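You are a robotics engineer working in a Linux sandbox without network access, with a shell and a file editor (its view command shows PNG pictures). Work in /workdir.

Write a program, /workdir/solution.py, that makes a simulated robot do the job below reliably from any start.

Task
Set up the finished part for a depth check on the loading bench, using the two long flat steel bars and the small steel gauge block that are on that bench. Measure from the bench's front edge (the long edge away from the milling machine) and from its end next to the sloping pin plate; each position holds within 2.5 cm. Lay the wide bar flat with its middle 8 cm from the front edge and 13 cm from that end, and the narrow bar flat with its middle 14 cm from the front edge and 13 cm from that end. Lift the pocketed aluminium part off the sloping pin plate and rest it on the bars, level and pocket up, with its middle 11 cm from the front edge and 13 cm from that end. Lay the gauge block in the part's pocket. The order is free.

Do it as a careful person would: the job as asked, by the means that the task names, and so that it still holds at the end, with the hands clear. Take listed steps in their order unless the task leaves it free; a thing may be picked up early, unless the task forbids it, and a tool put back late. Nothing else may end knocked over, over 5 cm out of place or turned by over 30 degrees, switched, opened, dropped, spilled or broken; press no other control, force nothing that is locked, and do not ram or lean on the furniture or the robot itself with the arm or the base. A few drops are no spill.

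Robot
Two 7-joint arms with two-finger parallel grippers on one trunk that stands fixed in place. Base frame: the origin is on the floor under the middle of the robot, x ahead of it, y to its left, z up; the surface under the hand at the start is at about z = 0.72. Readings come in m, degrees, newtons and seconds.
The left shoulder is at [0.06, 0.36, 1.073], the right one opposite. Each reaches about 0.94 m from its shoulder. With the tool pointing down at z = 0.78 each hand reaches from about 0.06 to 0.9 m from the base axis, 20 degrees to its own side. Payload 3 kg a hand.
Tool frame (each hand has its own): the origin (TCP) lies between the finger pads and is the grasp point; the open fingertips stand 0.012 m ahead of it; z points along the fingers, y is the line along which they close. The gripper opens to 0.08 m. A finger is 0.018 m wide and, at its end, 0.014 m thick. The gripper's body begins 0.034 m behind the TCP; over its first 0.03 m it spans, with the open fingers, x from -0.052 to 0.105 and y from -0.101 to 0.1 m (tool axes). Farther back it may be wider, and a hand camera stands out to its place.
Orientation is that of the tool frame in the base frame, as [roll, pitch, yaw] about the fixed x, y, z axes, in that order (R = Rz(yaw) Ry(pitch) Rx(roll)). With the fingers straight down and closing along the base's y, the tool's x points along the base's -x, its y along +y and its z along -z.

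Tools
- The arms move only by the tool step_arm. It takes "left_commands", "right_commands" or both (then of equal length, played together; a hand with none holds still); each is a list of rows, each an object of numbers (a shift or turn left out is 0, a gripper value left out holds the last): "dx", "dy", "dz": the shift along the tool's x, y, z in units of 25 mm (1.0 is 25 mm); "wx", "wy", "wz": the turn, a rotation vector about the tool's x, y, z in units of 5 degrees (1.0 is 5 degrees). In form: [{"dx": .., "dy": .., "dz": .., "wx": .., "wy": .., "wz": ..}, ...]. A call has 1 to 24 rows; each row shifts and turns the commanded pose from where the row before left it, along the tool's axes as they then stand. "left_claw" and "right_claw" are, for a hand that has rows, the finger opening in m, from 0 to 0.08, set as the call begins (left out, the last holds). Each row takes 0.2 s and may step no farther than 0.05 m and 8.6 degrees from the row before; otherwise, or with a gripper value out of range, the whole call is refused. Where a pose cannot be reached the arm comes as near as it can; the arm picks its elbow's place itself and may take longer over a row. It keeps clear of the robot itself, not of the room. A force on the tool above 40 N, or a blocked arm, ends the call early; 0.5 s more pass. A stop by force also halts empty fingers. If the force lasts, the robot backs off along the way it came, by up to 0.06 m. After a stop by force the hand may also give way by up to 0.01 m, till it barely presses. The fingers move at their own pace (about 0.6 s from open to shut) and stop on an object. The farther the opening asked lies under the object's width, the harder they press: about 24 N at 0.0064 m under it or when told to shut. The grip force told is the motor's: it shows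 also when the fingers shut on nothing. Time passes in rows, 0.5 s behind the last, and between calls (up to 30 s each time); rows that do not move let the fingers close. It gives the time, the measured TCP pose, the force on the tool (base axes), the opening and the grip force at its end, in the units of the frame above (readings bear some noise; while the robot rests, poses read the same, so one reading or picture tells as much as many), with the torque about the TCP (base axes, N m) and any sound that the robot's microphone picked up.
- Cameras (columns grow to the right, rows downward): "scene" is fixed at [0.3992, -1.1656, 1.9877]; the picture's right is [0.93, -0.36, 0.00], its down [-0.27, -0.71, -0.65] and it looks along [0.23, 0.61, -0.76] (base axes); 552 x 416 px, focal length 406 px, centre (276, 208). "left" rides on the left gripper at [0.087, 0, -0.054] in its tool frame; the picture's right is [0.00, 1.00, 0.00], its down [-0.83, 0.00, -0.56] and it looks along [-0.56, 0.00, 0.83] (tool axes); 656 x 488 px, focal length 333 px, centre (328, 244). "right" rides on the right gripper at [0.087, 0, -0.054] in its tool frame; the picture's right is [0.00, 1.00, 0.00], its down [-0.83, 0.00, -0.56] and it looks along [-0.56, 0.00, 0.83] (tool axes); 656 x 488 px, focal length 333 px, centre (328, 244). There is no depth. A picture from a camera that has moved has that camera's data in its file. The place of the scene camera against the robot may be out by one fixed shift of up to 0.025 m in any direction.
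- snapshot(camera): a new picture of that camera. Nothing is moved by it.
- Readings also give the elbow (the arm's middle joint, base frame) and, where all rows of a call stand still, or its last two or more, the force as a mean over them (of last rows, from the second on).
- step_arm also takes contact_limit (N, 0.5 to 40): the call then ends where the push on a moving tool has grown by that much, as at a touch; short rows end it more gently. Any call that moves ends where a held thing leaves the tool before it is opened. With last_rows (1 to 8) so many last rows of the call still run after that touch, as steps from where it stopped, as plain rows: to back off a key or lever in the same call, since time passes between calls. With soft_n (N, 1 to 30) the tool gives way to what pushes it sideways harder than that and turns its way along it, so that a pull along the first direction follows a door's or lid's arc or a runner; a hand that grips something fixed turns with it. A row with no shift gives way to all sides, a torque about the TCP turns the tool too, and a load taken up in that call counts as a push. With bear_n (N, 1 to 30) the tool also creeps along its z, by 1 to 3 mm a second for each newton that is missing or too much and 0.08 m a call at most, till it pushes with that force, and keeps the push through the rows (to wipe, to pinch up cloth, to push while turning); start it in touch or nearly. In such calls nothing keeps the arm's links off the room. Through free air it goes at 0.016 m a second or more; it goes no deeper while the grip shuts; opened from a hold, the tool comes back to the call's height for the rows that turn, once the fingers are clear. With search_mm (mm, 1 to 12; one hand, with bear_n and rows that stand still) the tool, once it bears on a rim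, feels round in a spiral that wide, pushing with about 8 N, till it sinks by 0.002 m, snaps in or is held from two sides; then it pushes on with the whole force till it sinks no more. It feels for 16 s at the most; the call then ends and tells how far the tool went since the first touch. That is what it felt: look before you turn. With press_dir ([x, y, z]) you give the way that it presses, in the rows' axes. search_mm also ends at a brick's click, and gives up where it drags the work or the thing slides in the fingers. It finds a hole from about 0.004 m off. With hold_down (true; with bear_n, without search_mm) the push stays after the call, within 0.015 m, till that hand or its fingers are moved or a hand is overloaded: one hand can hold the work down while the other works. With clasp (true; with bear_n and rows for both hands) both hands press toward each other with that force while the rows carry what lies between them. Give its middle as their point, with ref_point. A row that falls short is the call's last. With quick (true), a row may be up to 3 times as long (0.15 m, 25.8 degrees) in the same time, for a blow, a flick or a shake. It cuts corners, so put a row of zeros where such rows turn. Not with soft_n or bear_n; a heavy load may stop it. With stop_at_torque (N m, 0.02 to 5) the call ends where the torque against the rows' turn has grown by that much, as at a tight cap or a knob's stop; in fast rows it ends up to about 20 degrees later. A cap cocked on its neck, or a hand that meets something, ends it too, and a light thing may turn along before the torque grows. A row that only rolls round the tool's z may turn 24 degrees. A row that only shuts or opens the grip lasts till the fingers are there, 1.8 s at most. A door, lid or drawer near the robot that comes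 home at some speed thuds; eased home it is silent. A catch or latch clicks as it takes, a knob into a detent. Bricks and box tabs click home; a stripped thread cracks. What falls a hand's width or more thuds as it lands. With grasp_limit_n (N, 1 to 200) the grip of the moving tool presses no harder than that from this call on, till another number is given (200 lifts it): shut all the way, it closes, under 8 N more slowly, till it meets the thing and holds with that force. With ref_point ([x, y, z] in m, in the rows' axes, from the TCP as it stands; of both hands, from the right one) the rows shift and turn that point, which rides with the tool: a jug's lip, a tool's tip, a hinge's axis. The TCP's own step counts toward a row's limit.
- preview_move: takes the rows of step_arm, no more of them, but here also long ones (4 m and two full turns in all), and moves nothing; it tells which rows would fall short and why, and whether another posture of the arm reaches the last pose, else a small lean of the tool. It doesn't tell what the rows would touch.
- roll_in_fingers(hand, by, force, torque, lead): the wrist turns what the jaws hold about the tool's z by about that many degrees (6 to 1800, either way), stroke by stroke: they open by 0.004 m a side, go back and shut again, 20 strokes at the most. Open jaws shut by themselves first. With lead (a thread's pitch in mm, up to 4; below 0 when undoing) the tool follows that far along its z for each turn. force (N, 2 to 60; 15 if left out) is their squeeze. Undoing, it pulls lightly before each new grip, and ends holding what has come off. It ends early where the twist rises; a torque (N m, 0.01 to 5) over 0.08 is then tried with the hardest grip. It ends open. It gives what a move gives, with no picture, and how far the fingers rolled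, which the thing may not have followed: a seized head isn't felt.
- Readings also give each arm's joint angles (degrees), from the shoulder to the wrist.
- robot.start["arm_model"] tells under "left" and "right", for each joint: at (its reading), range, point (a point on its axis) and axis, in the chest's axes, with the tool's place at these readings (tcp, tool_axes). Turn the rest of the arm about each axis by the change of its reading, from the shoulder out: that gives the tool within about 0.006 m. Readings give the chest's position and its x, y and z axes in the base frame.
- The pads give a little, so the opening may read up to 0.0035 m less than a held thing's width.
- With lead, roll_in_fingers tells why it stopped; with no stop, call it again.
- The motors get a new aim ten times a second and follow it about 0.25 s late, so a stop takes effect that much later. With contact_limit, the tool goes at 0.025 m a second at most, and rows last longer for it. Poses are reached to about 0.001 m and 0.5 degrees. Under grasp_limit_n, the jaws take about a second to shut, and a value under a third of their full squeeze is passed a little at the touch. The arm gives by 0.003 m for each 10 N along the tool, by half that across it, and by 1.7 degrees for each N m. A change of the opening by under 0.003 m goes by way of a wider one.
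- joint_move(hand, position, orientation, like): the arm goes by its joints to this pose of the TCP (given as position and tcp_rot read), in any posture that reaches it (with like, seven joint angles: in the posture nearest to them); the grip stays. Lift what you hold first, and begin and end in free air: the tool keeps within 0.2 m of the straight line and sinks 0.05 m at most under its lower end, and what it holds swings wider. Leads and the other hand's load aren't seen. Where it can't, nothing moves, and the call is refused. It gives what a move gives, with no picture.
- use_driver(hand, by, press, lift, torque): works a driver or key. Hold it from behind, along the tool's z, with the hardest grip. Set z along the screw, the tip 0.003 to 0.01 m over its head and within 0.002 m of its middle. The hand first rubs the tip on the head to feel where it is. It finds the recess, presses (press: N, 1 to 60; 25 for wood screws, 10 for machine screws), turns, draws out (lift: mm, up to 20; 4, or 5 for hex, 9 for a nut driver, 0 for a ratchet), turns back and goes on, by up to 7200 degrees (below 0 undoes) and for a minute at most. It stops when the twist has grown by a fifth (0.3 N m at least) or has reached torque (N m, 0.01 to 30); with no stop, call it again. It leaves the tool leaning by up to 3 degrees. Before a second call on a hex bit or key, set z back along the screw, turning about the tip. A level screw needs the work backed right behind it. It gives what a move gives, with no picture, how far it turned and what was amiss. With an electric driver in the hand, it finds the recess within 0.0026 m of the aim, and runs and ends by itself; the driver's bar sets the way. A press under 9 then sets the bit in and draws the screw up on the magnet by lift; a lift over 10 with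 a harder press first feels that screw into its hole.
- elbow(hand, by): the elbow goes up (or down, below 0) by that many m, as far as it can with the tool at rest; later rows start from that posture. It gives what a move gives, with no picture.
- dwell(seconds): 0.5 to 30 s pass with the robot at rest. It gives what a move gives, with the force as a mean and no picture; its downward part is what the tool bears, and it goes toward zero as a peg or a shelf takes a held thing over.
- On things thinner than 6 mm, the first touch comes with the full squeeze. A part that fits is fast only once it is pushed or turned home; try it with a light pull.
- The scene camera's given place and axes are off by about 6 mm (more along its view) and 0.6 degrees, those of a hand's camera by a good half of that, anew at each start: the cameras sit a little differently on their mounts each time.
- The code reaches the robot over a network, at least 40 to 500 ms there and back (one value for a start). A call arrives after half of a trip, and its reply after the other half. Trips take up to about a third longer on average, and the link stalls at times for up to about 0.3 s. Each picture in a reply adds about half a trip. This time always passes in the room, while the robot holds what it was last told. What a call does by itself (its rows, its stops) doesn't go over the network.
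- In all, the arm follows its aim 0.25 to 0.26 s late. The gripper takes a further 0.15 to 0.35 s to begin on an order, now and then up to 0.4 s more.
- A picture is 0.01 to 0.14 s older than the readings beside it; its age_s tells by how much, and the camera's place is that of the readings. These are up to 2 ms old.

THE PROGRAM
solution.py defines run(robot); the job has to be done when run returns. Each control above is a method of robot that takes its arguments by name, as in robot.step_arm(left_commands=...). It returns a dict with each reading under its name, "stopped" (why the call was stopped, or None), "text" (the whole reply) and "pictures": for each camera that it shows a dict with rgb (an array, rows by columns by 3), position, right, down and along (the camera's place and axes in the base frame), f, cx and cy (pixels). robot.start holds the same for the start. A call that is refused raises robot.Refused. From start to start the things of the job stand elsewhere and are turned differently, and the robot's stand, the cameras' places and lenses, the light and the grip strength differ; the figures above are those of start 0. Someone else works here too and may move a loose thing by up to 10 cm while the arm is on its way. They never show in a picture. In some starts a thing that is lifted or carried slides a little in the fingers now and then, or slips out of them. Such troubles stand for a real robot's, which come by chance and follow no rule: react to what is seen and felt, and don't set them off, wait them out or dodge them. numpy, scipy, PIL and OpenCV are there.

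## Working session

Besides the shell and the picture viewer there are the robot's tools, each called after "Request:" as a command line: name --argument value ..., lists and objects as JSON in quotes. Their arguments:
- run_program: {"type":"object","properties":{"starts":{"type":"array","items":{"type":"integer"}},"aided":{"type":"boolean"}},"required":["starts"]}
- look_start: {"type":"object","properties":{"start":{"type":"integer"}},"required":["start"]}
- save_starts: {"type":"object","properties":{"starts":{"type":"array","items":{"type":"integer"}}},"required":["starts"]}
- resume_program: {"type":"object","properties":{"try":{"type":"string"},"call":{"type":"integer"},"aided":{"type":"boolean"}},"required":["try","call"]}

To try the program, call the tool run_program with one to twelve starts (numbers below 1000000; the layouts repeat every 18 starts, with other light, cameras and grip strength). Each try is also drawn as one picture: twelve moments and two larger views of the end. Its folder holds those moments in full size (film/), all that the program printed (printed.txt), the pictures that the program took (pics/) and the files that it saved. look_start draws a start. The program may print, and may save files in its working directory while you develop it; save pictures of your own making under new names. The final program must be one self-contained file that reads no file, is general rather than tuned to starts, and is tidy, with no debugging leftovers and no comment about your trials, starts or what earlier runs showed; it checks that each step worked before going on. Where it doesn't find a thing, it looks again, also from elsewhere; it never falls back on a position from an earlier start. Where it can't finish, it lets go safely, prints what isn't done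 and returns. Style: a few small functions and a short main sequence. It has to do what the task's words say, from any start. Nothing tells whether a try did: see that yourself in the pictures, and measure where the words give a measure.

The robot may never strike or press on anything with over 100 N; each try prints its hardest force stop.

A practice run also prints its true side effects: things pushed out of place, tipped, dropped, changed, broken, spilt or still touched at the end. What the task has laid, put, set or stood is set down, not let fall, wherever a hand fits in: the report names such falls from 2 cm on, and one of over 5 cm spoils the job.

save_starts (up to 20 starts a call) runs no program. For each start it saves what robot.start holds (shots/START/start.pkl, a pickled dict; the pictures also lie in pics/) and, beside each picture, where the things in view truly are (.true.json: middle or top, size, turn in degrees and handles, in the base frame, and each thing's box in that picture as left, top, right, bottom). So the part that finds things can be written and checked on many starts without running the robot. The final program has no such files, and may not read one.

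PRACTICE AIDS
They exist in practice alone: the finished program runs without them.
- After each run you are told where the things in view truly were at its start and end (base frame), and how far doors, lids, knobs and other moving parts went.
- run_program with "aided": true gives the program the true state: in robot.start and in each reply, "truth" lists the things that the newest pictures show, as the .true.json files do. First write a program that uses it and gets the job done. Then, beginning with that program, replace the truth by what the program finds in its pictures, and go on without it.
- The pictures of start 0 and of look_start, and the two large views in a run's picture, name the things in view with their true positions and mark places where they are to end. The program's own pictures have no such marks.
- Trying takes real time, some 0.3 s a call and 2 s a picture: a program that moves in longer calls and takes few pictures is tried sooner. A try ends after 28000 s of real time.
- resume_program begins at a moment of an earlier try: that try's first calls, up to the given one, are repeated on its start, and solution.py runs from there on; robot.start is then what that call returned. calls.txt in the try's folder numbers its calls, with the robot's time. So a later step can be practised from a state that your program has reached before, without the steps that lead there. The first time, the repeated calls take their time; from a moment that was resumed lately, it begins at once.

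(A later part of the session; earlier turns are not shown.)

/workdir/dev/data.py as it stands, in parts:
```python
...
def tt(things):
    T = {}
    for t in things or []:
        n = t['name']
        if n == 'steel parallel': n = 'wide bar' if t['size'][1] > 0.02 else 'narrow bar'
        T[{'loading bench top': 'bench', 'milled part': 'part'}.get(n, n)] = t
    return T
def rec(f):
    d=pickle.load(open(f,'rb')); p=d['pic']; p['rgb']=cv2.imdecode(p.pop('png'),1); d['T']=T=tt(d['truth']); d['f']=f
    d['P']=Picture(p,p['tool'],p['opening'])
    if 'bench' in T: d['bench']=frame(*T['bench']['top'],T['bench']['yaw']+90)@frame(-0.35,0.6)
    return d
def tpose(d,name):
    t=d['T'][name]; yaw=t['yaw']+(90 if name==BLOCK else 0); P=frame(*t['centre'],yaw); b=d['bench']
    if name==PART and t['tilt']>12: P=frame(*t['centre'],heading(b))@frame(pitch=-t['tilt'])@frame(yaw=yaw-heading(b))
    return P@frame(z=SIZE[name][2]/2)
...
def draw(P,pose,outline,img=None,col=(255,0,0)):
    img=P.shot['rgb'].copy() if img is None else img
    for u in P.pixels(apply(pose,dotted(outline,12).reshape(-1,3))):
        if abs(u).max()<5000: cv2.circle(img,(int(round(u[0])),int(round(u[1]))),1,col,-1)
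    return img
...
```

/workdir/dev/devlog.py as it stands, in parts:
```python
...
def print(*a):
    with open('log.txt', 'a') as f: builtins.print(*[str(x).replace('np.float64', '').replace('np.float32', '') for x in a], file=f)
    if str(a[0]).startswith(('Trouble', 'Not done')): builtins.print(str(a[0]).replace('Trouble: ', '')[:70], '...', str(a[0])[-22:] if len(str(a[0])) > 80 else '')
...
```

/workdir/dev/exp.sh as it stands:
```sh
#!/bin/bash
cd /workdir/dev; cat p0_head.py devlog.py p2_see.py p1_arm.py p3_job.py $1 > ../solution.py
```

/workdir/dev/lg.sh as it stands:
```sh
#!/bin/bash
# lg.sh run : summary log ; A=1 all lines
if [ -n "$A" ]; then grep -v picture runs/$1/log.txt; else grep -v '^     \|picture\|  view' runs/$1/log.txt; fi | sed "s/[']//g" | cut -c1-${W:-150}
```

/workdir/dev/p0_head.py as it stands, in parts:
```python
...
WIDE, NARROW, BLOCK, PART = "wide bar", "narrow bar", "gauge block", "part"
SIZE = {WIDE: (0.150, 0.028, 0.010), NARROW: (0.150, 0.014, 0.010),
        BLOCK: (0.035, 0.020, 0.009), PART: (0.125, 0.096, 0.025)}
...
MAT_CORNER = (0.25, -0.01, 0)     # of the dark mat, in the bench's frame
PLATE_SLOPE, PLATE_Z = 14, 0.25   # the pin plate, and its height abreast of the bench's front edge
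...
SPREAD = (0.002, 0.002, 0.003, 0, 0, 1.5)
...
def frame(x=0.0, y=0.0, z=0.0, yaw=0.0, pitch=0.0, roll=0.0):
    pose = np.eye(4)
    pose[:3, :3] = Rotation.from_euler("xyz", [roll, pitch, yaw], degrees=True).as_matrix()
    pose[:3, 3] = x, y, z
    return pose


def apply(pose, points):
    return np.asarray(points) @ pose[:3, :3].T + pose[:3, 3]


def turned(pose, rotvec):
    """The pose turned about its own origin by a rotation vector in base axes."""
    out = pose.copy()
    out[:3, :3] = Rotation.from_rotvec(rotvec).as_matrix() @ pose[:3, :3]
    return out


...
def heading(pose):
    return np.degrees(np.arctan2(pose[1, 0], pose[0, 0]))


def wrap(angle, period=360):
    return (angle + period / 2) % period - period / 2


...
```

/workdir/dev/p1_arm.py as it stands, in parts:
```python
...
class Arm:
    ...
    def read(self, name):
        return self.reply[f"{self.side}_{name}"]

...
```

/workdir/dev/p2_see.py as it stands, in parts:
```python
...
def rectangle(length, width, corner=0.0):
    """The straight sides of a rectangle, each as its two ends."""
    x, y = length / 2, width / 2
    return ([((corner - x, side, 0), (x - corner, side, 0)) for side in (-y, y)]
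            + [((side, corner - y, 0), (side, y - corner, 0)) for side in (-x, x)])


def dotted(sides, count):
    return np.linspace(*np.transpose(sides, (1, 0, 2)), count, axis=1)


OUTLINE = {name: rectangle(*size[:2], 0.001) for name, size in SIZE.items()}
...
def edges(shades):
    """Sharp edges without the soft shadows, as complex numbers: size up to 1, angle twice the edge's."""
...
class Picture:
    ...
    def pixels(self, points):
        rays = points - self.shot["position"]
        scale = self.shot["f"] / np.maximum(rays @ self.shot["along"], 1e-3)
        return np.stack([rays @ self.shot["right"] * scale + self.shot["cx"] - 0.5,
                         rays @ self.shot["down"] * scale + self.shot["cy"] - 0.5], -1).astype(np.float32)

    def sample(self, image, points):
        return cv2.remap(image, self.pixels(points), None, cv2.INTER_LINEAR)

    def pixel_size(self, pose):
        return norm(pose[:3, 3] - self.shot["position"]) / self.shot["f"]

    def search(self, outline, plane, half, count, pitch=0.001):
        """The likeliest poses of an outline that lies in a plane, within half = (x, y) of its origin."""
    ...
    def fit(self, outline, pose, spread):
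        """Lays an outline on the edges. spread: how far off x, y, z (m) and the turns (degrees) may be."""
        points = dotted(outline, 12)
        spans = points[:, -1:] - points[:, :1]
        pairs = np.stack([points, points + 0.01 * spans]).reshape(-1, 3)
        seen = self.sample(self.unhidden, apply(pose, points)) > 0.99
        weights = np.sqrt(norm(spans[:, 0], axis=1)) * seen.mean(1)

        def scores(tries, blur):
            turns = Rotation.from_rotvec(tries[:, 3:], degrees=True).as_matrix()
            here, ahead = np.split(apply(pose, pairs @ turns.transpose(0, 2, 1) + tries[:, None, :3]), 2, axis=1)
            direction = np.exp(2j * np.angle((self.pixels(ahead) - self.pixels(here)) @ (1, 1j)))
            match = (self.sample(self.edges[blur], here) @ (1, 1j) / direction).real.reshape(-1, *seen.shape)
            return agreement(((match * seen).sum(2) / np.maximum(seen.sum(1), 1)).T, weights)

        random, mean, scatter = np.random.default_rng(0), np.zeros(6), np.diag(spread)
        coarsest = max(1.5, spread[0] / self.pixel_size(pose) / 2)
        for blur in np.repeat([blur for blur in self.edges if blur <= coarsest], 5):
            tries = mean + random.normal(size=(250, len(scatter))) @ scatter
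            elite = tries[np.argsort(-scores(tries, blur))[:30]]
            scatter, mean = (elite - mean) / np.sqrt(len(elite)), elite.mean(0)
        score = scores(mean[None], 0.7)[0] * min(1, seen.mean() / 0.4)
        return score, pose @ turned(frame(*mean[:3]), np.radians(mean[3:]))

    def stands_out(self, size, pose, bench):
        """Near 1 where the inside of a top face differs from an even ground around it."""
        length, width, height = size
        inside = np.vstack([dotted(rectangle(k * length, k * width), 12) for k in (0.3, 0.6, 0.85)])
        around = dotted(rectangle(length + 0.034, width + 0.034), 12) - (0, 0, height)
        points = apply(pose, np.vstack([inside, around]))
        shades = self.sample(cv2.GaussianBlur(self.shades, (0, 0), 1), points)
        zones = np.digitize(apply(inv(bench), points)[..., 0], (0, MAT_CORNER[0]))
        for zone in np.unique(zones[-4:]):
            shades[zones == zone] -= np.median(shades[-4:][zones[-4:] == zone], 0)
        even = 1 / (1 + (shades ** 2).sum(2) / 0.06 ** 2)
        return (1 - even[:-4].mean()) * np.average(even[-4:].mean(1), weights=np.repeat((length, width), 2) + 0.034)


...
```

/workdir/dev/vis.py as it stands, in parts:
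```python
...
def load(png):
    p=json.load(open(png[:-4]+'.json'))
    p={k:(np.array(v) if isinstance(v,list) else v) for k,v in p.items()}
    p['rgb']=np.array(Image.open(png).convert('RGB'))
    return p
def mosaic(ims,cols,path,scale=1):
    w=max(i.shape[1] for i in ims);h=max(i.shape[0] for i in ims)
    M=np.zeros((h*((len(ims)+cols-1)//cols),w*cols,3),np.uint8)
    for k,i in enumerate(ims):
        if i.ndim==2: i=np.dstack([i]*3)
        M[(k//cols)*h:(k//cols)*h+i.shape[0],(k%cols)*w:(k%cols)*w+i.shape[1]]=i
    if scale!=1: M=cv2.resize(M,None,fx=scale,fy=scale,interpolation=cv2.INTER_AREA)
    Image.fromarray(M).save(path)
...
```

```bash
cd /workdir && W=170 dev/lg.sh 009_start49 | awk '/TRANSFER part/{n++} n>=1' | sed -n 1,48p; grep -n 'picture.*part' runs/009_start49/log.txt | sed -n 3,14p | tr '\n' ' '
```

```text
TRANSFER part [ 0.11  -0.13   0.035]
  inspect part [((0.52), (0.52), e7 3 -6 y1 t14/14), ((0.34), (0.35), e7 3 -5 y-1 t12/14), ((0.3), (0.31), e-3 -1 6 y3 t7/14)]
  grasp 47.1 right 0.0235 [0.    0.036 0.002] [  0. -14.   0.] [0.694, -25.808, 0.609, 9.12]
  near 0.15 e7 3 2 y1 t14/14
Trouble: the part has moved
  inspect part [((0.5), (0.5), e7 4 -6 y1 t14/14), ((0.46), (0.47), e7 3 -6 y1 t13/14), ((0.27), (0.28), e-1 -1 4 y2 t8/14)]
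TRANSFER part [ 0.11  -0.13   0.035]
  inspect part [((0.51), (0.51), e7 3 -6 y1 t14/14), ((0.49), (0.51), e8 3 -6 y1 t14/14), ((0.45), (0.46), e8 3 -7 y-0 t15/14)]
  grasp 55.3 right 0.0235 [-0.015  0.036  0.002] [  0. -14.   0.] [0.708, -26.112, 0.618, 8.12]
  near 0.13 e7 3 2 y1 t14/14
Trouble: the part has moved
  inspect part [((0.51), (0.51), e7 4 -6 y1 t14/14), ((0.38), (0.4), e6 3 -4 y0 t13/14), ((0.33), (0.34), e3 1 -1 y4 t10/14)]
TRANSFER part [ 0.11  -0.13   0.035]
  inspect part [((0.52), (0.52), e7 4 -6 y1 t14/14), ((0.5), (0.52), e7 3 -6 y1 t14/14), ((0.36), (0.38), e4 1 -2 y2 t11/14)]
  grasp 58.7 right 0.0235 [ 0.    -0.036  0.002] [  0. -14.   0.] [0.672, -30.608, 0.553, 5.251]
   preview right 10 right hand would fall short: row 4, 5, 6 (row 4: the arm would meet the other arm; short by 0.033 m and 0.0 degrees; another posture of the arm reache
  grasp 62.0 right 0.0235 [0.015 0.036 0.002] [  0. -14.   0.] [0.681, -25.198, 0.6, 10.147]
  near 0.19 e7 4 2 y1 t14/14
Trouble: the part has moved
  inspect part [((0.53), (0.53), e7 4 -7 y1 t14/14), ((0.45), (0.47), e6 4 -6 y-0 t14/14), ((0.38), (0.39), e7 3 -7 y3 t13/14)]
TRANSFER part [ 0.11  -0.13   0.035]
  inspect part [((0.53), (0.53), e8 3 -6 y1 t14/14), ((0.34), (0.35), e4 1 -2 y4 t11/14), ((0.33), (0.34), e3 3 -1 y-3 t12/14)]
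  grasp 60.1 right 0.0235 [-0.    -0.036  0.002] [  0. -14.   0.] [0.672, -30.814, 0.553, 5.251]
   preview right 10 right hand would fall short: row 4, 5, 6 (row 4: the arm would meet the other arm; short by 0.033 m and 0.0 degrees; another posture of the arm reache
  grasp 63.1 right 0.0235 [ 0.015 -0.036  0.002] [  0. -14.   0.] [0.658, -30.53, 0.543, 6.317]
   preview right 10 right hand would fall short: row 4, 5, 6 (row 4: the arm would meet the other arm; short by 0.033 m and 0.0 degrees; another posture of the arm reache
  grasp 66.1 right 0.0235 [-0.015 -0.036  0.002] [  0. -14.   0.] [0.687, -31.088, 0.562, 4.218]
   preview right 10 right hand would fall short: row 4, 5, 6 (row 4: the arm would meet the other arm; short by 0.031 m and 1.0 degrees; another posture of the arm reache
  grasp 68.0 right 0.0235 [-0.    -0.036  0.003] [ -8. -14.   0.] [0.702, -32.299, 0.57, 3.294]
   preview right 10 right hand would fall short: row 4, 5, 6 (row 4: the arm would meet the other arm; short by 0.022 m and 1.0 degrees; another posture of the arm reache
  grasp 68.1 right 0.0235 [-0.    -0.036  0.003] [  8. -14.   0.] [0.645, -29.259, 0.537, 7.327]
   preview right 11 right hand would fall short: row 5, 6, 7, 8 (row 5: the arm would meet the other arm; short by 0.043 m and 0.0 degrees; another posture of the arm rea
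  grasp 68.3 right 0.0235 [-0.    -0.036  0.002] [  0. -14.   0.] [0.672, 149.186, 0.609, 9.12]
   preview right 18 right hand would fall short: row 8, 9, 10, 11 (row 8: the arm would meet the other arm; short by 0.033 m and 0.0 degrees; another posture of the arm r
  grasp 71.0 right 0.0235 [ 0.015 -0.036  0.003] [ -8. -14.   0.] [0.687, -32.035, 0.56, 4.299]
   preview right 10 right hand would fall short: row 4, 5, 6 (row 4: the arm would meet the other arm; short by 0.022 m and 1.0 degrees; another posture of the arm reache
  grasp 71.1 right 0.0235 [ 0.015 -0.036  0.003] [  8. -14.   0.] [0.63, -28.952, 0.528, 8.455]
   preview right 11 right hand would fall short: row 5, 6, 7 (row 5: the arm would meet the other arm; short by 0.043 m and 0.0 degrees; another posture of the arm reache
  grasp 71.3 right 0.0235 [ 0.015 -0.036  0.002] [  0. -14.   0.] [0.658, 149.47, 0.618, 8.12]
   preview right 19 right hand would fall short: row 8, 9, 10 (row 8: the arm would meet the other arm; short by 0.044 m and 0.0 degrees; another posture of the arm reach
  grasp 74.2 right 0.0235 [-0.015 -0.036  0.003] [  8. -14.   0.] [0.659, -29.554, 0.546, 6.231]
   preview right 11 right hand would fall short: row 5, 6, 7, 8 (row 5: the arm would meet the other arm; short by 0.042 m and 0.0 degrees; another posture of the arm rea
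  grasp 74.4 right 0.0235 [-0.015 -0.036  0.002] [  0. -14.   0.] [0.687, 148.912, 0.6, 10.147]
   preview right 18 right hand would fall short: row 8, 9, 10, 11 (row 8: the arm would meet the other arm; short by 0.032 m and 1.0 degrees; another posture of the arm r
  grasp 75.1 right 0.0235 [-0.     0.036  0.002] [  0. -14.   0.] [0.695, -25.773, 0.609, 9.12]
  near 0.15 e8 3 2 y1 t14/14
Trouble: the part has moved
  inspect part [((0.52), (0.52), e7 4 -6 y1 t14/14), ((0.35), (0.36), e3 3 -2 y-1 t11/14), ((0.29), (0.3), e-4 -1 7 y2 t7/14)]
164:    picture 25 inspect part cpu 26 213:    picture 32 inspect part cpu 35 219:    picture 33 near part cpu 38 228:    picture 34 inspect part cpu 39 235:    picture 35 inspect part cpu 41 241:    picture 36 near part cpu 44 250:    picture 37 inspect part cpu 44 257:    picture 38 inspect part cpu 47 265:    picture 39 near part cpu 50 274:    picture 40 inspect part cpu 50 281:    picture 41 inspect part cpu 53 309:    picture 42 near part cpu 55 
```

```bash
cd /workdir && W=150 dev/lg.sh 009_start49 | awk '/TRANSFER part/{n++} n>=5' | grep -v 'preview\|grasp' | sed -n 1,26p; cat > dev/t1.py <<'E'
exec(open('/workdir/dev/data.py').read())
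import sys
ims=[]
for k in sys.argv[2:]:
    d=rec(f'/workdir/runs/{sys.argv[1]}/k{int(k):03d}.pkl'); print(k,d['tag'],d['P'].shot['along'].round(2))
    ims.append(d['P'].shot['rgb'])
mosaic(ims,2,'/workdir/v/a.png',0.8)
E
OMP_NUM_THREADS=1 python3 dev/t1.py 009_start49 32 33; ls runs/009_start49/k*|wc -l
```

```text
TRANSFER part [ 0.11  -0.13   0.035]
  inspect part [((0.54), (0.54), e8 3 -6 y1 t14/14), ((0.5), (0.51), e8 3 -6 y1 t15/14), ((0.35), (0.36), e2 1 1 y4 t10/14)]
  near 0.13 e8 3 2 y1 t14/14
Trouble: the part has moved
  inspect part [((0.51), (0.51), e7 4 -6 y1 t14/14), ((0.29), (0.3), e-5 -2 9 y2 t6/14), ((0.29), (0.3), e1 3 1 y-4 t13/14)]
TRANSFER part [ 0.11  -0.13   0.035]
  inspect part [((0.52), (0.52), e7 4 -6 y1 t14/14), ((0.45), (0.46), e7 3 -6 y1 t14/14), ((0.33), (0.34), e6 2 -5 y5 t13/14)]
  near 0.15 e7 4 2 y1 t14/14
Trouble: the part has moved
  inspect part []
  survey part [((0.48), (0.48), e-4 3 -1 y1 t14/14), ((0.32), (0.32), e-27 2 -5 y-0 t14/14), ((0.26), (0.26), e-4 22 -3 y-0 t14/14)]
  inspect part []
  inspect part []
  survey part [((0.24), (0.24), e492 -872 -223 y-1 t0/14), ((0.24), (0.24), e470 -482 -193 y-90 t13/14), ((0.22), (0.22), e485 -478 -206 y-88 t5/14)]
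  inspect part []
  inspect part []
  survey part [((0.2), (0.2), e188 -185 56 y86 t13/14), ((0.2), (0.2), e263 -187 55 y-82 t30/14), ((0.2), (0.2), e205 -183 62 y88 t16/14)]
  inspect part []
  inspect part []
  survey part [((0.3), (0.3), e468 -471 -209 y-89 t8/14), ((0.28), (0.28), e476 -471 -218 y-89 t10/14), ((0.24), (0.24), e454 -502 -189 y-86 t0/14)]
  inspect part []
  inspect part []
  inspect part [((0.48), (0.48), e1 -6 -9 y1 t14/14), ((0.45), (0.46), e1 -6 -8 y1 t15/14)]
TRANSFER part [ 0.11  -0.13   0.035]
  inspect part [((0.29), (0.29), e7 -16 -8 y1 t14/14)]
  near 0.27 e7 -16 2 y1 t14/14
32 inspect part [ 0.73  0.01 -0.68]
33 near part [ 0.19  0.57 -0.8 ]
253
```

View /workdir/v/a.png

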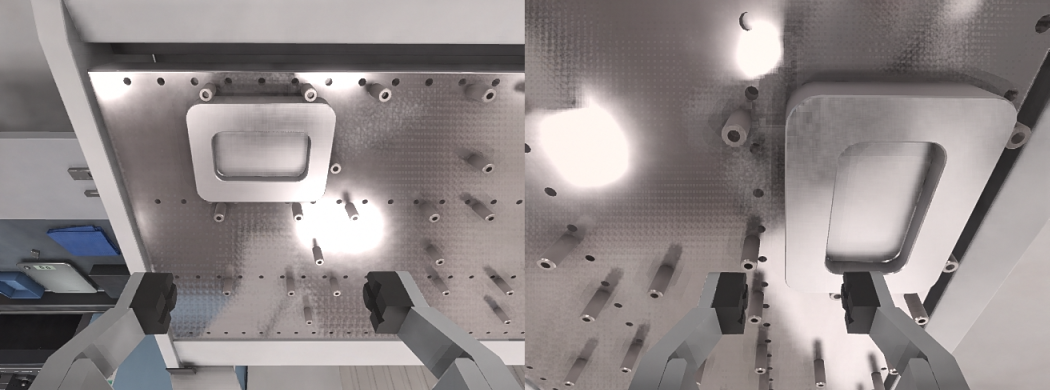

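```bash
cd /workdir/dev && cp p2_see.py p2_old.py && cp p3_job.py p3_old.py && python3 - <<'E'
s=open('p2_see.py').read()
a=s.index("        random, mean, scatter = np.random"); b=s.index("    def stands_out")
s=s[:a]+'''        random, mean, scatter = np.random.default_rng(0), np.zeros(6), np.eye(6)
        coarsest = max(1.5, spread[0] / self.pixel_size(pose) / 2)
        for blur in np.repeat([blur for blur in self.edges if blur <= coarsest], 5):
            tries = mean + random.normal(size=(250, len(scatter))) @ scatter
            merit = scores(tries * spread, blur) - 0.0015 * ((tries * np.sign(spread)) ** 2).sum(1)
            elite = tries[np.argsort(-merit)[:30]]
            scatter, mean = (elite - mean) / np.sqrt(len(elite)), elite.mean(0)
        change = mean * spread
        score = scores(change[None], 0.7)[0] * min(1, seen.mean() / 0.4)
        return score, pose @ turned(frame(*change[:3]), np.radians(change[3:]))

'''+s[b:]
open('p2_see.py','w').write(s)
E
cat > t2.py <<'E'
exec(open('/workdir/dev/data.py').read())
import sys
part=int(sys.argv[1]); out=[]
fs=[];seen={}
for f in sorted(glob.glob('/workdir/runs/00[5-9]*/k*.pkl')):
    d=pickle.load(open(f,'rb'))
    if not d['tag'].startswith(('survey','inspect')): continue
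    T=tt(d['truth']); name=d['tag'].split(' ',1)[1]
    key=(f.split('/')[-2],name,tuple(np.round(d['pic']['position']/0.04)),tuple(np.round(np.array(T[name]['centre'])/0.01)) if name in T else 0)
    if key in seen: continue
    seen[key]=1; fs.append(f)
print(len(fs))
for f in fs[part::2]:
    d=rec(f); P=d['P']; name=d['tag'].split(' ',1)[1]
    if 'bench' not in d: continue
    B=d['bench']; c=P.shot['position']; a=P.shot['along']
    close=not d['tag'].startswith('survey')
    G=B@frame(z=PLATE_Z,pitch=-PLATE_SLOPE); cc=apply(inv(G),c); aa=G[:3,:3].T@a; q=cc-aa*cc[2]/aa[2]
    if not (name==PART and q[1]>0.02 and cc[2]>0.1):
        G=B; cc=apply(inv(G),c); aa=G[:3,:3].T@a; q=cc-aa*cc[2]/aa[2]
    tp=tpose(d,name) if name in d['T'] else None
    cands=[]
    for level in ((0,0.011,0.024,0.035) if close else (0,)):
        for g in P.search(OUTLINE[name],G@frame(q[0]-0.04*close,q[1],level+SIZE[name][2]),(0.12,0.12) if close else (0.28,0.4),3 if close else 20):
            s,p=P.fit(OUTLINE[name],g,SPREAD)
            if name==PART:
                s2,p2=P.fit(OUTLINE[name],g,(0.003, 0.003, 0.004, 5, 5, 2))
                if s2>s+0.04: s,p=s2,p2
            cands.append((level,s,p))
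    out.append((f,d['tag'],name,tp,B,G,cands))
pickle.dump(out,open(f'/workdir/dev/cand{part}.pkl','wb'))
E
export OMP_NUM_THREADS=1; time (python3 t2.py 0 & python3 t2.py 1; wait)
```

```text
Traceback (most recent call last):
  File "/workdir/dev/t2.py", line 8, in <module>
    T=tt(d['truth']); name=d['tag'].split(' ',1)[1]
                           ~~~~~~~~~~~~~~~~~~~~~^^^
IndexError: list index out of range
Traceback (most recent call last):
  File "/workdir/dev/t2.py", line 8, in <module>
    T=tt(d['truth']); name=d['tag'].split(' ',1)[1]
                           ~~~~~~~~~~~~~~~~~~~~~^^^
IndexError: list index out of range

real	0m0.415s
user	0m0.673s
sys	0m0.063s
```

```bash
cd /workdir/dev && sed -i "s/if not d\['tag'\].startswith(('survey','inspect')): continue/if not d['tag'].startswith(('survey ','inspect ')) or d['tag'].split(' ',1)[1] not in SIZE: continue/" t2.py && export OMP_NUM_THREADS=1; time (python3 t2.py 0 & python3 t2.py 1; wait)
```

```text
314
314
real	3m1.419s
user	5m42.406s
sys	0m6.795s
```

```bash
cd /workdir/dev && cat > t3.py <<'E'
exec(open('/workdir/dev/data.py').read())
D=pickle.load(open('/workdir/dev/cand0.pkl','rb'))+pickle.load(open('/workdir/dev/cand1.pkl','rb'))
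def feats(P,size,pose,bench):
    length,width,height=size
    sm=cv2.GaussianBlur(P.shades,(0,0),1) if not hasattr(P,'sm') else P.sm; P.sm=sm
    inside = np.vstack([dotted(rectangle(k * length, k * width), 12) for k in (0.3, 0.6, 0.85)])
    out={}
    for m in (0.009,0.017):
        around = dotted(rectangle(length + 2*m, width + 2*m, m), 12) - (0, 0, height)
        points = apply(pose, np.vstack([inside, around]))
        shades = P.sample(sm, points); out['hue']=np.median(shades[:-4,:,1])-np.median(P.shades[::4,::4,1])
        zones = np.digitize(apply(inv(bench), points)[..., 0], (0, MAT_CORNER[0]))
        for zone in np.unique(zones[-4:]):
            shades[zones == zone] -= np.median(shades[-4:][zones[-4:] == zone], 0)
        out[m]=(shades**2).sum(2)**0.5
    out['inedge']=norm(P.sample(P.edges[0.7],apply(pose,np.vstack([dotted(rectangle(k * length, k * width), 12) for k in (0.5,0.7)]))),axis=2).mean()
    return out
rows=[]
for f,tag,name,tp,B,G,cands in D:
    d=rec(f);P=d['P']; got=[]
    for level,s,p in cands:
        if s<0.12: continue
        e=inv(tp)@p if tp is not None else None
        true=tp is not None and abs(e[0,3])<0.012+0.4*abs(e[2,3]) and abs(e[1,3])<0.007+0.4*abs(e[2,3]) and abs(wrap(heading(e),180))<12
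        near=tp is not None and norm(e[:2,3])<SIZE[name][0]*0.4
        u=P.pixels(p[:3,3]); r=int((0.045 if name==BLOCK else 0.1)/P.pixel_size(p))
        crop=cv2.resize(cv2.getRectSubPix(draw(P,p,OUTLINE[name]) if name!=BLOCK else P.shot['rgb'],(2*r,2*r),tuple(map(float,u))),(100,100),interpolation=cv2.INTER_AREA)
        got.append(dict(level=level,s=s,p=p,true=true,near=near,e=e,crop=crop,so=P.stands_out(SIZE[name],p,B),**{str(k):v for k,v in feats(P,SIZE[name],p,B).items()}))
    rows.append((f,tag,name,d['T'].get(name),got))
pickle.dump(rows,open('/workdir/dev/rows.pkl','wb'))
E
OMP_NUM_THREADS=1 python3 t3.py
cat > t4.py <<'E'
import pickle,numpy as np,cv2,sys
from numpy.linalg import norm
sys.path.insert(0,'/workdir/dev')
from vis import mosaic
R=pickle.load(open('/workdir/dev/rows.pkl','rb'))
def ev(d,t): return 1/(1+(d/t)**2)
def r_old(c,name): return c['s']*(0.2+c['so'])
def r_new(c,name,t=0.08,base=0.2,pw=0.5):
    if name=='part': return c['s']
    e=[ev(c[m],t) for m in ('0.009','0.017')]
    sides=np.maximum(*[x[-4:].mean(1) for x in e])
    differs=1-ev(c['0.017'],0.06)[:-4].mean()
    return c['s']*(base+differs**pw*sides.min())/(1+(c['hue']/0.4)**4)
def report(rate,show=None):
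  ims=[]
  for name in ('gauge block','narrow bar','wide bar','part'):
    for kind in ('inspect','survey'):
        T=[];F=[];lost=0
        for f,tag,n,t,got in R:
            if n!=name or not tag.startswith(kind): continue
            for c in got: c['r']=(rate(c,n) if n!='part' else c['s'])*(1-3*c['level']); c['f']=f
            got=sorted(got,key=lambda c:-c['r'])
            tr=[c for c in got if c['true']]; fa=[c for c in got if not c['true'] and not (c['near'] and tr and tr[0]['r']>c['r'])]
            odd=t and (60<t['tilt']<120 or (name=='gauge block' and t['centre'][2]>0.74))
            if tr and not odd: T.append(tr[0]); lost+=bool(fa and fa[0]['r']>tr[0]['r'])
            F+=[c for c in fa[:1] if not (odd and c['near'])]
        T.sort(key=lambda c:c['r']);F.sort(key=lambda c:-c['r'])
        print(f'{name:12}{kind:8}',len(T),'lost',lost,'true',np.round([c['r'] for c in T[:4]],2),np.percentile([c['r'] for c in T],[25,50]).round(2),'false',np.round([c['r'] for c in F[:4]],2),np.percentile([c['r'] for c in F],[90,50]).round(2))
        if show and name in show:
            for c in (T+[T[0]]*12)[:12]+(F+[F[0]]*12)[:12]:
                im=c['crop'].copy(); cv2.putText(im,'%.2f %.2f %.2f'%(c['r'],c['s'],c['inedge']),(0,10),0,0.38,(255,255,0),1); cv2.putText(im,c['f'].split('/')[-2][2:].replace('_start','_')+'/'+c['f'][-7:-4],(0,96),0,0.38,(255,255,0),1); ims.append(im)
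  if ims: mosaic(ims,12,'/workdir/v/a.png')
if __name__=='__main__':
    report(r_old); print(); report(r_new,('gauge block','narrow bar','wide bar'))
E
python3 t4.py
```

```text
gauge block inspect  22 lost 0 true [0.3  0.31 0.31 0.31] [0.32 0.35] false [0.29 0.28 0.26 0.25] [0.22 0.17]
gauge block survey   16 lost 0 true [0.25 0.26 0.27 0.28] [0.28 0.32] false [0.33 0.26 0.26 0.26] [0.26 0.22]
narrow bar  inspect  35 lost 0 true [0.31 0.31 0.34 0.36] [0.38 0.4 ] false [0.29 0.27 0.24 0.22] [0.24 0.16]
narrow bar  survey   14 lost 0 true [0.3  0.31 0.32 0.32] [0.33 0.38] false [0.25 0.23 0.23 0.23] [0.23 0.21]
wide bar    inspect  35 lost 0 true [0.29 0.31 0.32 0.32] [0.36 0.39] false [0.21 0.19 0.15 0.13] [0.2  0.17]
wide bar    survey   12 lost 1 true [0.3  0.31 0.35 0.36] [0.36 0.41] false [0.48 0.37 0.36 0.36] [0.37 0.28]
part        inspect  44 lost 0 true [0.43 0.45 0.46 0.46] [0.49 0.52] false [0.56 0.35 0.29 0.28] [0.27 0.18]
part        survey   16 lost 0 true [0.42 0.42 0.43 0.44] [0.44 0.51] false [0.43 0.39 0.38 0.32] [0.37 0.23]

gauge block inspect  22 lost 1 true [0.12 0.2  0.31 0.32] [0.33 0.36] false [0.21 0.19 0.19 0.19] [0.18 0.1 ]
gauge block survey   16 lost 0 true [0.26 0.28 0.29 0.3 ] [0.31 0.35] false [0.34 0.24 0.23 0.23] [0.23 0.19]
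narrow bar  inspect  35 lost 0 true [0.3  0.31 0.31 0.33] [0.36 0.41] false [0.39 0.16 0.15 0.14] [0.15 0.1 ]
narrow bar  survey   14 lost 0 true [0.25 0.29 0.32 0.34] [0.34 0.4 ] false [0.19 0.19 0.17 0.16] [0.18 0.13]
wide bar    inspect  35 lost 0 true [0.28 0.29 0.3  0.31] [0.34 0.37] false [0.13 0.11 0.11 0.1 ] [0.13 0.11]
wide bar    survey   12 lost 1 true [0.22 0.32 0.32 0.39] [0.37 0.43] false [0.52 0.27 0.27 0.26] [0.27 0.23]
part        inspect  44 lost 0 true [0.43 0.45 0.46 0.46] [0.49 0.52] false [0.56 0.35 0.29 0.28] [0.27 0.18]
part        survey   16 lost 0 true [0.42 0.42 0.43 0.44] [0.44 0.51] false [0.43 0.39 0.38 0.32] [0.37 0.23]
```

View /workdir/v/a.png

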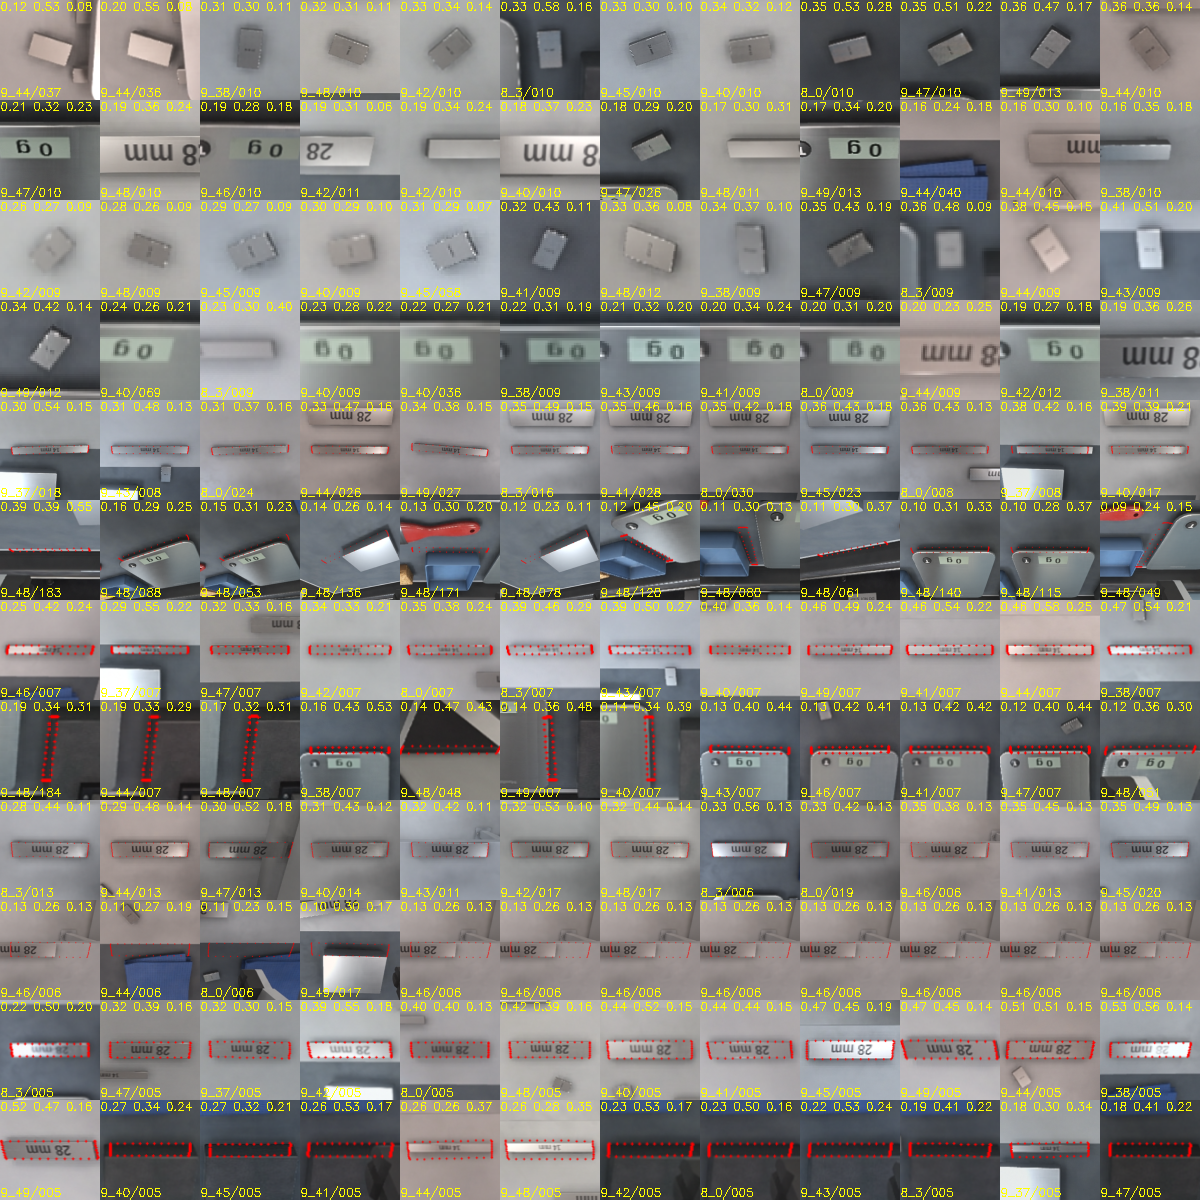

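```bash
cd /workdir/dev && python3 - <<'E'
import pickle,glob,collections
c=collections.Counter((f.split('/')[-2][:3],pickle.load(open(f,'rb'))['tag']) for f in glob.glob('/workdir/runs/00[5-7]*/k*.pkl'))
print(c)
E
cat > t5.py <<'E'
from t4 import *
def mk(t,base,pw,mode):
    def r(c,name):
        e=[ev(c[m],t) for m in ('0.009','0.017')]
        sides=np.maximum(*[x[-4:].mean(1) for x in e]) if mode[0]=='2' else e[mode[0]=='f'][-4:].mean(1)
        agg={'min':sides.min(),'geo':sides.prod()**0.25,'har':1/np.mean(1/sides),'geo2':sides.prod()**0.5}[mode[1:]]
        differs=1-ev(c['0.017'],0.06)[:-4].mean()
        return c['s']*(base+differs**pw*agg)/(1+(c['hue']/0.4)**4)
    return r
def short(rate,name='gauge block'):
    o=[]
    for kind in ('inspect','survey'):
        T=[];F=[];K=[]
        for f,tag,n,t,got in R:
            if n!=name or not tag.startswith(kind) or f[-20:] in ('009_start49/k012.pkl','009_start47/k026.pkl'): continue
            for c in got: c['r']=rate(c,n)*(1-3*c['level'])
            got=sorted(got,key=lambda c:-c['r'])
            tr=[c for c in got if c['true']]; fa=[c for c in got if not c['true'] and not c['near']]
            if tr and t['centre'][2]>0.74: K.append(tr[0]['r'])
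            elif tr and t['tilt']<20: T.append(tr[0]['r'])
            F+=[c['r'] for c in fa[:1]]
        m=np.median(T); o+=['T',np.round(np.sort(T)[:4]/m,2),'F',np.round(np.sort(F)[::-1][:3]/m,2)]+(['K',np.round(np.percentile(K,[0,50])/m,2),round(m,2)] if K else [])
    return o
print('old',*short(r_old))
for mode in ('2min','2har','2geo','2geo2','fhar','fgeo','ngeo','nhar'):
    for base,pw in ((0.2,0.5),(0.2,1),(0.1,1)):
        print(mode,base,pw,*short(mk(0.08,base,pw,mode)))
E
python3 t5.py
```

```text
Counter({('007', 'after trouble'): 30, ('007', 'close'): 24, ('007', 'plate'): 24, ('007', 'near part'): 20, ('007', 'hover part'): 20, ('007', 'near narrow bar'): 16, ('007', 'near gauge block'): 16, ('007', 'hover gauge block'): 16, ('007', 'hover narrow bar'): 16, ('007', 'hover wide bar'): 15, ('007', 'near wide bar'): 15, ('006', 'after trouble'): 13, ('007', 'held wide bar'): 12, ('007', 'laid wide bar'): 12, ('007', 'goal end'): 12, ('007', 'survey'): 12, ('007', 'survey end'): 12, ('007', 'held narrow bar'): 12, ('007', 'laid narrow bar'): 12, ('006', 'close'): 12, ('006', 'plate'): 12, ('007', 'laid gauge block'): 10, ('007', 'held gauge block'): 10, ('007', 'held part'): 9, ('007', 'laid part'): 9, ('006', 'near narrow bar'): 9, ('006', 'hover narrow bar'): 9, ('006', 'hover wide bar'): 8, ('006', 'near wide bar'): 8, ('006', 'near gauge block'): 7, ('006', 'hover gauge block'): 7, ('006', 'held wide bar'): 6, ('006', 'laid wide bar'): 6, ('006', 'goal end'): 6, ('006', 'survey'): 6, ('006', 'survey end'): 6, ('006', 'laid gauge block'): 5, ('006', 'near part'): 5, ('006', 'held part'): 5, ('006', 'hover part'): 5, ('006', 'laid part'): 5, ('006', 'held narrow bar'): 5, ('006', 'laid narrow bar'): 5, ('006', 'held gauge block'): 5, ('005', 'near narrow bar'):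 2, ('005', 'close'): 2, ('005', 'plate'): 2, ('005', 'hover narrow bar'): 2, ('005', 'hover wide bar'): 1, ('005', 'held wide bar'): 1, ('005', 'held narrow bar'): 1, ('005', 'laid wide bar'): 1, ('005', 'near wide bar'): 1, ('005', 'laid narrow bar'): 1, ('005', 'hover part'): 1, ('005', 'survey'): 1, ('005', 'near part'): 1, ('005', 'after trouble'): 1})
old T [0.88 0.89 0.9  0.9 ] F [0.84 0.82 0.75] K [0.68 0.84] 0.35 T [0.8  0.83 0.85 0.88] F [0.82 0.81 0.8 ]
2min 0.2 0.5 T [0.88 0.88 0.91 0.91] F [0.59 0.54 0.54] K [0.58 0.9 ] 0.36 T [0.74 0.82 0.84 0.85] F [0.68 0.66 0.66]
2min 0.2 1 T [0.88 0.89 0.91 0.93] F [0.58 0.51 0.5 ] K [0.59 0.91] 0.35 T [0.76 0.81 0.86 0.86] F [0.69 0.66 0.65]
2min 0.1 1 T [0.85 0.9  0.91 0.92] F [0.55 0.47 0.45] K [0.52 0.91] 0.31 T [0.78 0.8  0.89 0.89] F [0.69 0.66 0.66]
2har 0.2 0.5 T [0.76 0.77 0.81 0.84] F [0.64 0.63 0.59] K [0.76 0.96] 0.43 T [0.7  0.73 0.73 0.77] F [0.7  0.67 0.64]
2har 0.2 1 T [0.77 0.79 0.83 0.86] F [0.62 0.59 0.57] K [0.78 0.98] 0.41 T [0.68 0.69 0.73 0.76] F [0.68 0.67 0.65]
2har 0.1 1 T [0.78 0.81 0.84 0.87] F [0.59 0.58 0.55] K [0.78 0.97] 0.36 T [0.67 0.71 0.75 0.78] F [0.69 0.67 0.65]
2geo 0.2 0.5 T [0.75 0.76 0.79 0.83] F [0.68 0.65 0.62] K [0.75 0.98] 0.43 T [0.69 0.72 0.72 0.76] F [0.7  0.67 0.65]
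2geo 0.2 1 T [0.77 0.79 0.83 0.86] F [0.67 0.62 0.61] K [0.78 1.01] 0.41 T [0.68 0.69 0.72 0.75] F [0.69 0.67 0.65]
2geo 0.1 1 T [0.79 0.81 0.84 0.87] F [0.64 0.6  0.6 ] K [0.78 1.  ] 0.36 T [0.66 0.7  0.74 0.77] F [0.7  0.67 0.65]
2geo2 0.2 0.5 T [0.82 0.84 0.85 0.87] F [0.65 0.58 0.57] K [0.72 0.91] 0.37 T [0.76 0.81 0.82 0.83] F [0.73 0.66 0.66]
2geo2 0.2 1 T [0.83 0.85 0.86 0.88] F [0.56 0.56 0.52] K [0.73 0.92] 0.36 T [0.78 0.8  0.85 0.87] F [0.72 0.7  0.63]
2geo2 0.1 1 T [0.79 0.85 0.85 0.88] F [0.53 0.51 0.5 ] K [0.73 0.89] 0.32 T [0.79 0.8  0.87 0.88] F [0.72 0.7  0.62]
fhar 0.2 0.5 T [0.66 0.83 0.84 0.85] F [0.69 0.63 0.6 ] K [0.47 0.78] 0.39 T [0.77 0.8  0.81 0.85] F [0.71 0.64 0.63]
fhar 0.2 1 T [0.67 0.84 0.84 0.86] F [0.6  0.6  0.59] K [0.48 0.79] 0.38 T [0.76 0.78 0.81 0.85] F [0.69 0.63 0.61]
fhar 0.1 1 T [0.59 0.82 0.84 0.86] F [0.57 0.55 0.55] K [0.39 0.75] 0.34 T [0.76 0.8  0.84 0.87] F [0.69 0.62 0.62]
fgeo 0.2 0.5 T [0.82 0.84 0.85 0.86] F [0.72 0.66 0.63] K [0.65 0.82] 0.39 T [0.75 0.78 0.79 0.83] F [0.72 0.69 0.64]
fgeo 0.2 1 T [0.83 0.85 0.86 0.87] F [0.65 0.62 0.61] K [0.66 0.82] 0.38 T [0.74 0.75 0.79 0.82] F [0.69 0.68 0.63]
fgeo 0.1 1 T [0.8  0.84 0.85 0.86] F [0.63 0.59 0.58] K [0.59 0.79] 0.34 T [0.74 0.78 0.82 0.85] F [0.7  0.68 0.63]
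ngeo 0.2 0.5 T [0.74 0.76 0.79 0.79] F [0.64 0.61 0.6 ] K [0.55 0.83] 0.42 T [0.7  0.71 0.73 0.74] F [0.73 0.72 0.65]
ngeo 0.2 1 T [0.77 0.8  0.83 0.83] F [0.64 0.61 0.59] K [0.58 0.87] 0.39 T [0.73 0.75 0.75 0.76] F [0.75 0.74 0.67]
ngeo 0.1 1 T [0.79 0.82 0.85 0.85] F [0.63 0.6  0.57] K [0.54 0.84] 0.35 T [0.73 0.75 0.76 0.77] F [0.75 0.74 0.66]
nhar 0.2 0.5 T [0.75 0.77 0.8  0.8 ] F [0.61 0.58 0.57] K [0.36 0.71] 0.41 T [0.7  0.71 0.72 0.75] F [0.74 0.72 0.64]
nhar 0.2 1 T [0.78 0.81 0.83 0.84] F [0.6  0.57 0.56] K [0.39 0.75] 0.39 T [0.73 0.74 0.74 0.75] F [0.74 0.74 0.64]
nhar 0.1 1 T [0.79 0.82 0.84 0.85] F [0.58 0.54 0.53] K [0.32 0.72] 0.35 T [0.74 0.74 0.75 0.76] F [0.74 0.74 0.62]
```

```bash
cd /workdir && grep -n 'picture.*part\|TRANSFER part' runs/009_start40/log.txt | sed -n 3,16p | tr '\n' ' '; OMP_NUM_THREADS=1 python3 dev/t1.py 009_start40 20 24 25 28; python3 - <<'E'
import pickle
for k in (19,20,24,25,26,27,28):
    d=pickle.load(open(f'/workdir/runs/009_start40/k{k:03d}.pkl','rb')); print(k,d['tag'],[(t['centre'],t['yaw'],t['tilt']) for t in d['truth'] if t['name']=='milled part'])
E
```

```text
105:TRANSFER part [ 0.11  -0.13   0.035] 110:    picture 18 inspect part cpu 20 116:    picture 19 near part cpu 22 131:    picture 20 inspect part cpu 22 146:TRANSFER part [ 0.11  -0.13   0.035] 150:    picture 24 inspect part cpu 27 156:    picture 25 near part cpu 30 162:    picture 26 inspect part cpu 31 168:    picture 27 survey part cpu 33 173:    picture 28 inspect part cpu 36 175:TRANSFER part [ 0.11  -0.13   0.035] 180:    picture 29 inspect part cpu 39 186:    picture 30 near part cpu 42 205:    picture 31 inspect part cpu 42 20 inspect part [ 0.73  0.   -0.68]
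24 inspect part [ 0.51  0.01 -0.86]
25 near part [-0.17  0.02 -0.98]
28 inspect part [ 0.39 -0.01 -0.92]
19 near part [([0.416, 0.323, 0.946], -90.0, 14)]
20 inspect part [([0.544, 0.187, 0.987], -103.0, 16)]
24 inspect part [([0.409, 0.186, 0.953], -98.0, 16)]
25 near part [([0.369, 0.186, 0.943], -98.0, 16)]
26 inspect part [([0.369, 0.186, 0.943], -98.0, 16)]
27 survey part [([0.369, 0.186, 0.943], -98.0, 16)]
28 inspect part [([0.369, 0.186, 0.943], -98.0, 16)]
```

View /workdir/v/a.png

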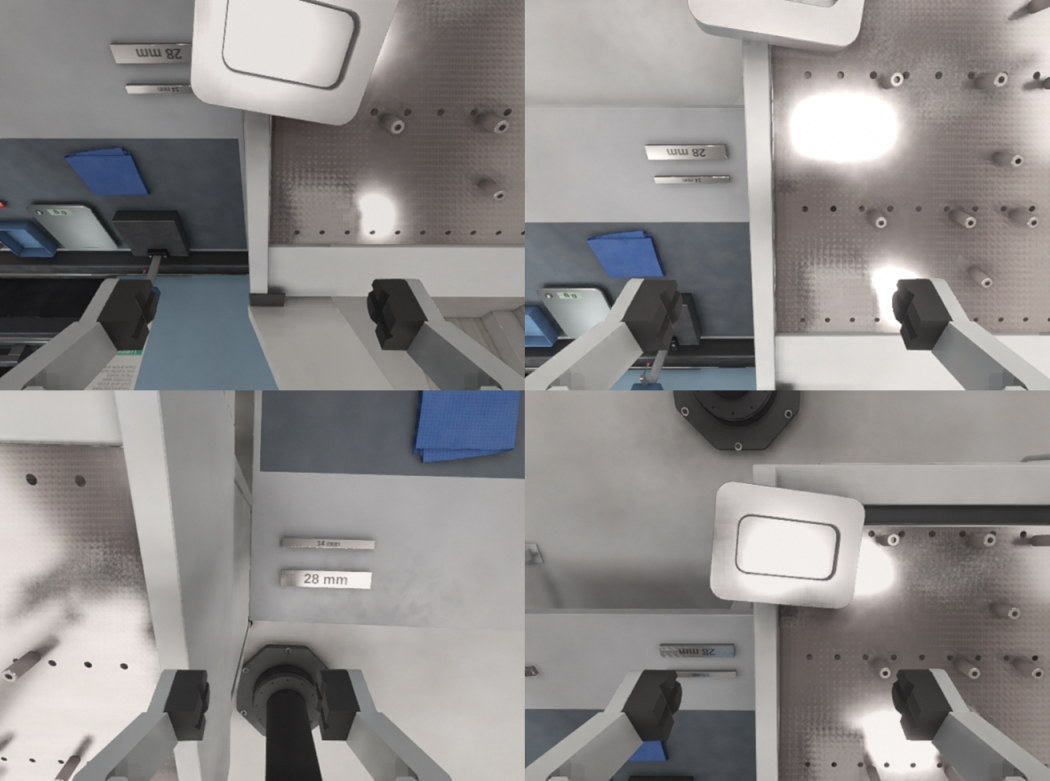

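```bash
cd /workdir && for r in runs/008* runs/009*; do awk -v r=$(basename $r) '/TRANSFER/{n=$2;g=""} /^      [0-9]/{ if ($0 ~ / o 0.0[0-9]+ (2[0-9]|3[0-9])\./ && g=="") {g=$1" "$3$4$5}; last=$1" "$3$4$5} /^Trouble.*(left the tool|lost its|slipped)/{print r,n,"grip",g,"-> slip",last}' $r/log.txt; done; ls runs/007_start20 | grep -v pkl; grep -c '' runs/007*/printed.txt | head -3; grep -h -i 'left the tool\|lost\|slip' runs/007*/printed.txt runs/006*/printed.txt | cut -c1-140 | head -30
```

```text
008_start0 wide grip 88.7 [0.6896,-0.2317,0.7336] -> slip 90.0 [0.6889,-0.231,0.7773]
008_start0 narrow grip 187.2 [0.6341,-0.3526,0.7334] -> slip 188.5 [0.6341,-0.3532,0.7773]
008_start0 narrow grip 242.0 [0.6293,-0.3728,0.7335] -> slip 256.3 [0.6519,0.0299,0.742]
008_start0 gauge grip 402.1 [0.8457,-0.1765,0.7345] -> slip 410.7 [0.625,0.0469,0.7789]
009_start37 narrow grip 115.8 [0.7223,-0.2816,0.7337] -> slip 117.1 [0.7217,-0.28,0.7762]
009_start40 part grip 155.5 [0.4466,0.3226,0.9696] -> slip 162.2 [0.6571,0.1684,1.0721]
009_start40 gauge grip 300.8 [0.6958,-0.3729,0.7336] -> slip 303.0 [0.6971,-0.3704,0.7816]
009_start41 narrow grip 122.9 [0.5094,-0.2537,0.7335] -> slip 129.8 [0.5966,0.0228,0.7769]
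009_start41 narrow grip 177.6 [0.589,-0.0609,0.7333] -> slip 181.5 [0.5983,0.0446,0.7764]
009_start43 gauge grip 208.2 [0.7252,-0.3816,0.7335] -> slip 210.6 [0.7062,-0.3824,0.7776]
009_start44 gauge grip 100.4 [0.6407,-0.109,0.7336] -> slip 101.6 [0.6387,-0.1092,0.7763]
009_start44 gauge grip 311.4 [0.5827,-0.2378,0.7334] -> slip 317.1 [0.5713,-0.0101,0.7773]
009_start45 wide grip 76.6 [0.5019,-0.1555,0.7332] -> slip 78.9 [0.5086,-0.1577,0.7769]
009_start48 narrow grip 154.2 [0.5498,-0.3296,0.7336] -> slip 155.6 [0.5497,-0.3299,0.7774]
009_start48 narrow grip 215.4 [0.5379,-0.3058,0.7334] -> slip 220.0 [0.6235,-0.3074,0.7771]
009_start49 narrow grip 229.5 [0.5968,-0.2048,0.7334] -> slip 230.9 [0.5975,-0.2053,0.7777]
009_start49 part grip 1027.5 [0.3484,0.3512,0.9727] -> slip 1030.9 [0.3977,0.3319,1.0349]
calls.txt
film
film.png
log.txt
pics
printed.txt
solution.py
runs/007_start20/printed.txt:0
runs/007_start21/printed.txt:14
runs/007_start22/printed.txt:2
TROUBLE narrow bar LOST at way 0
```

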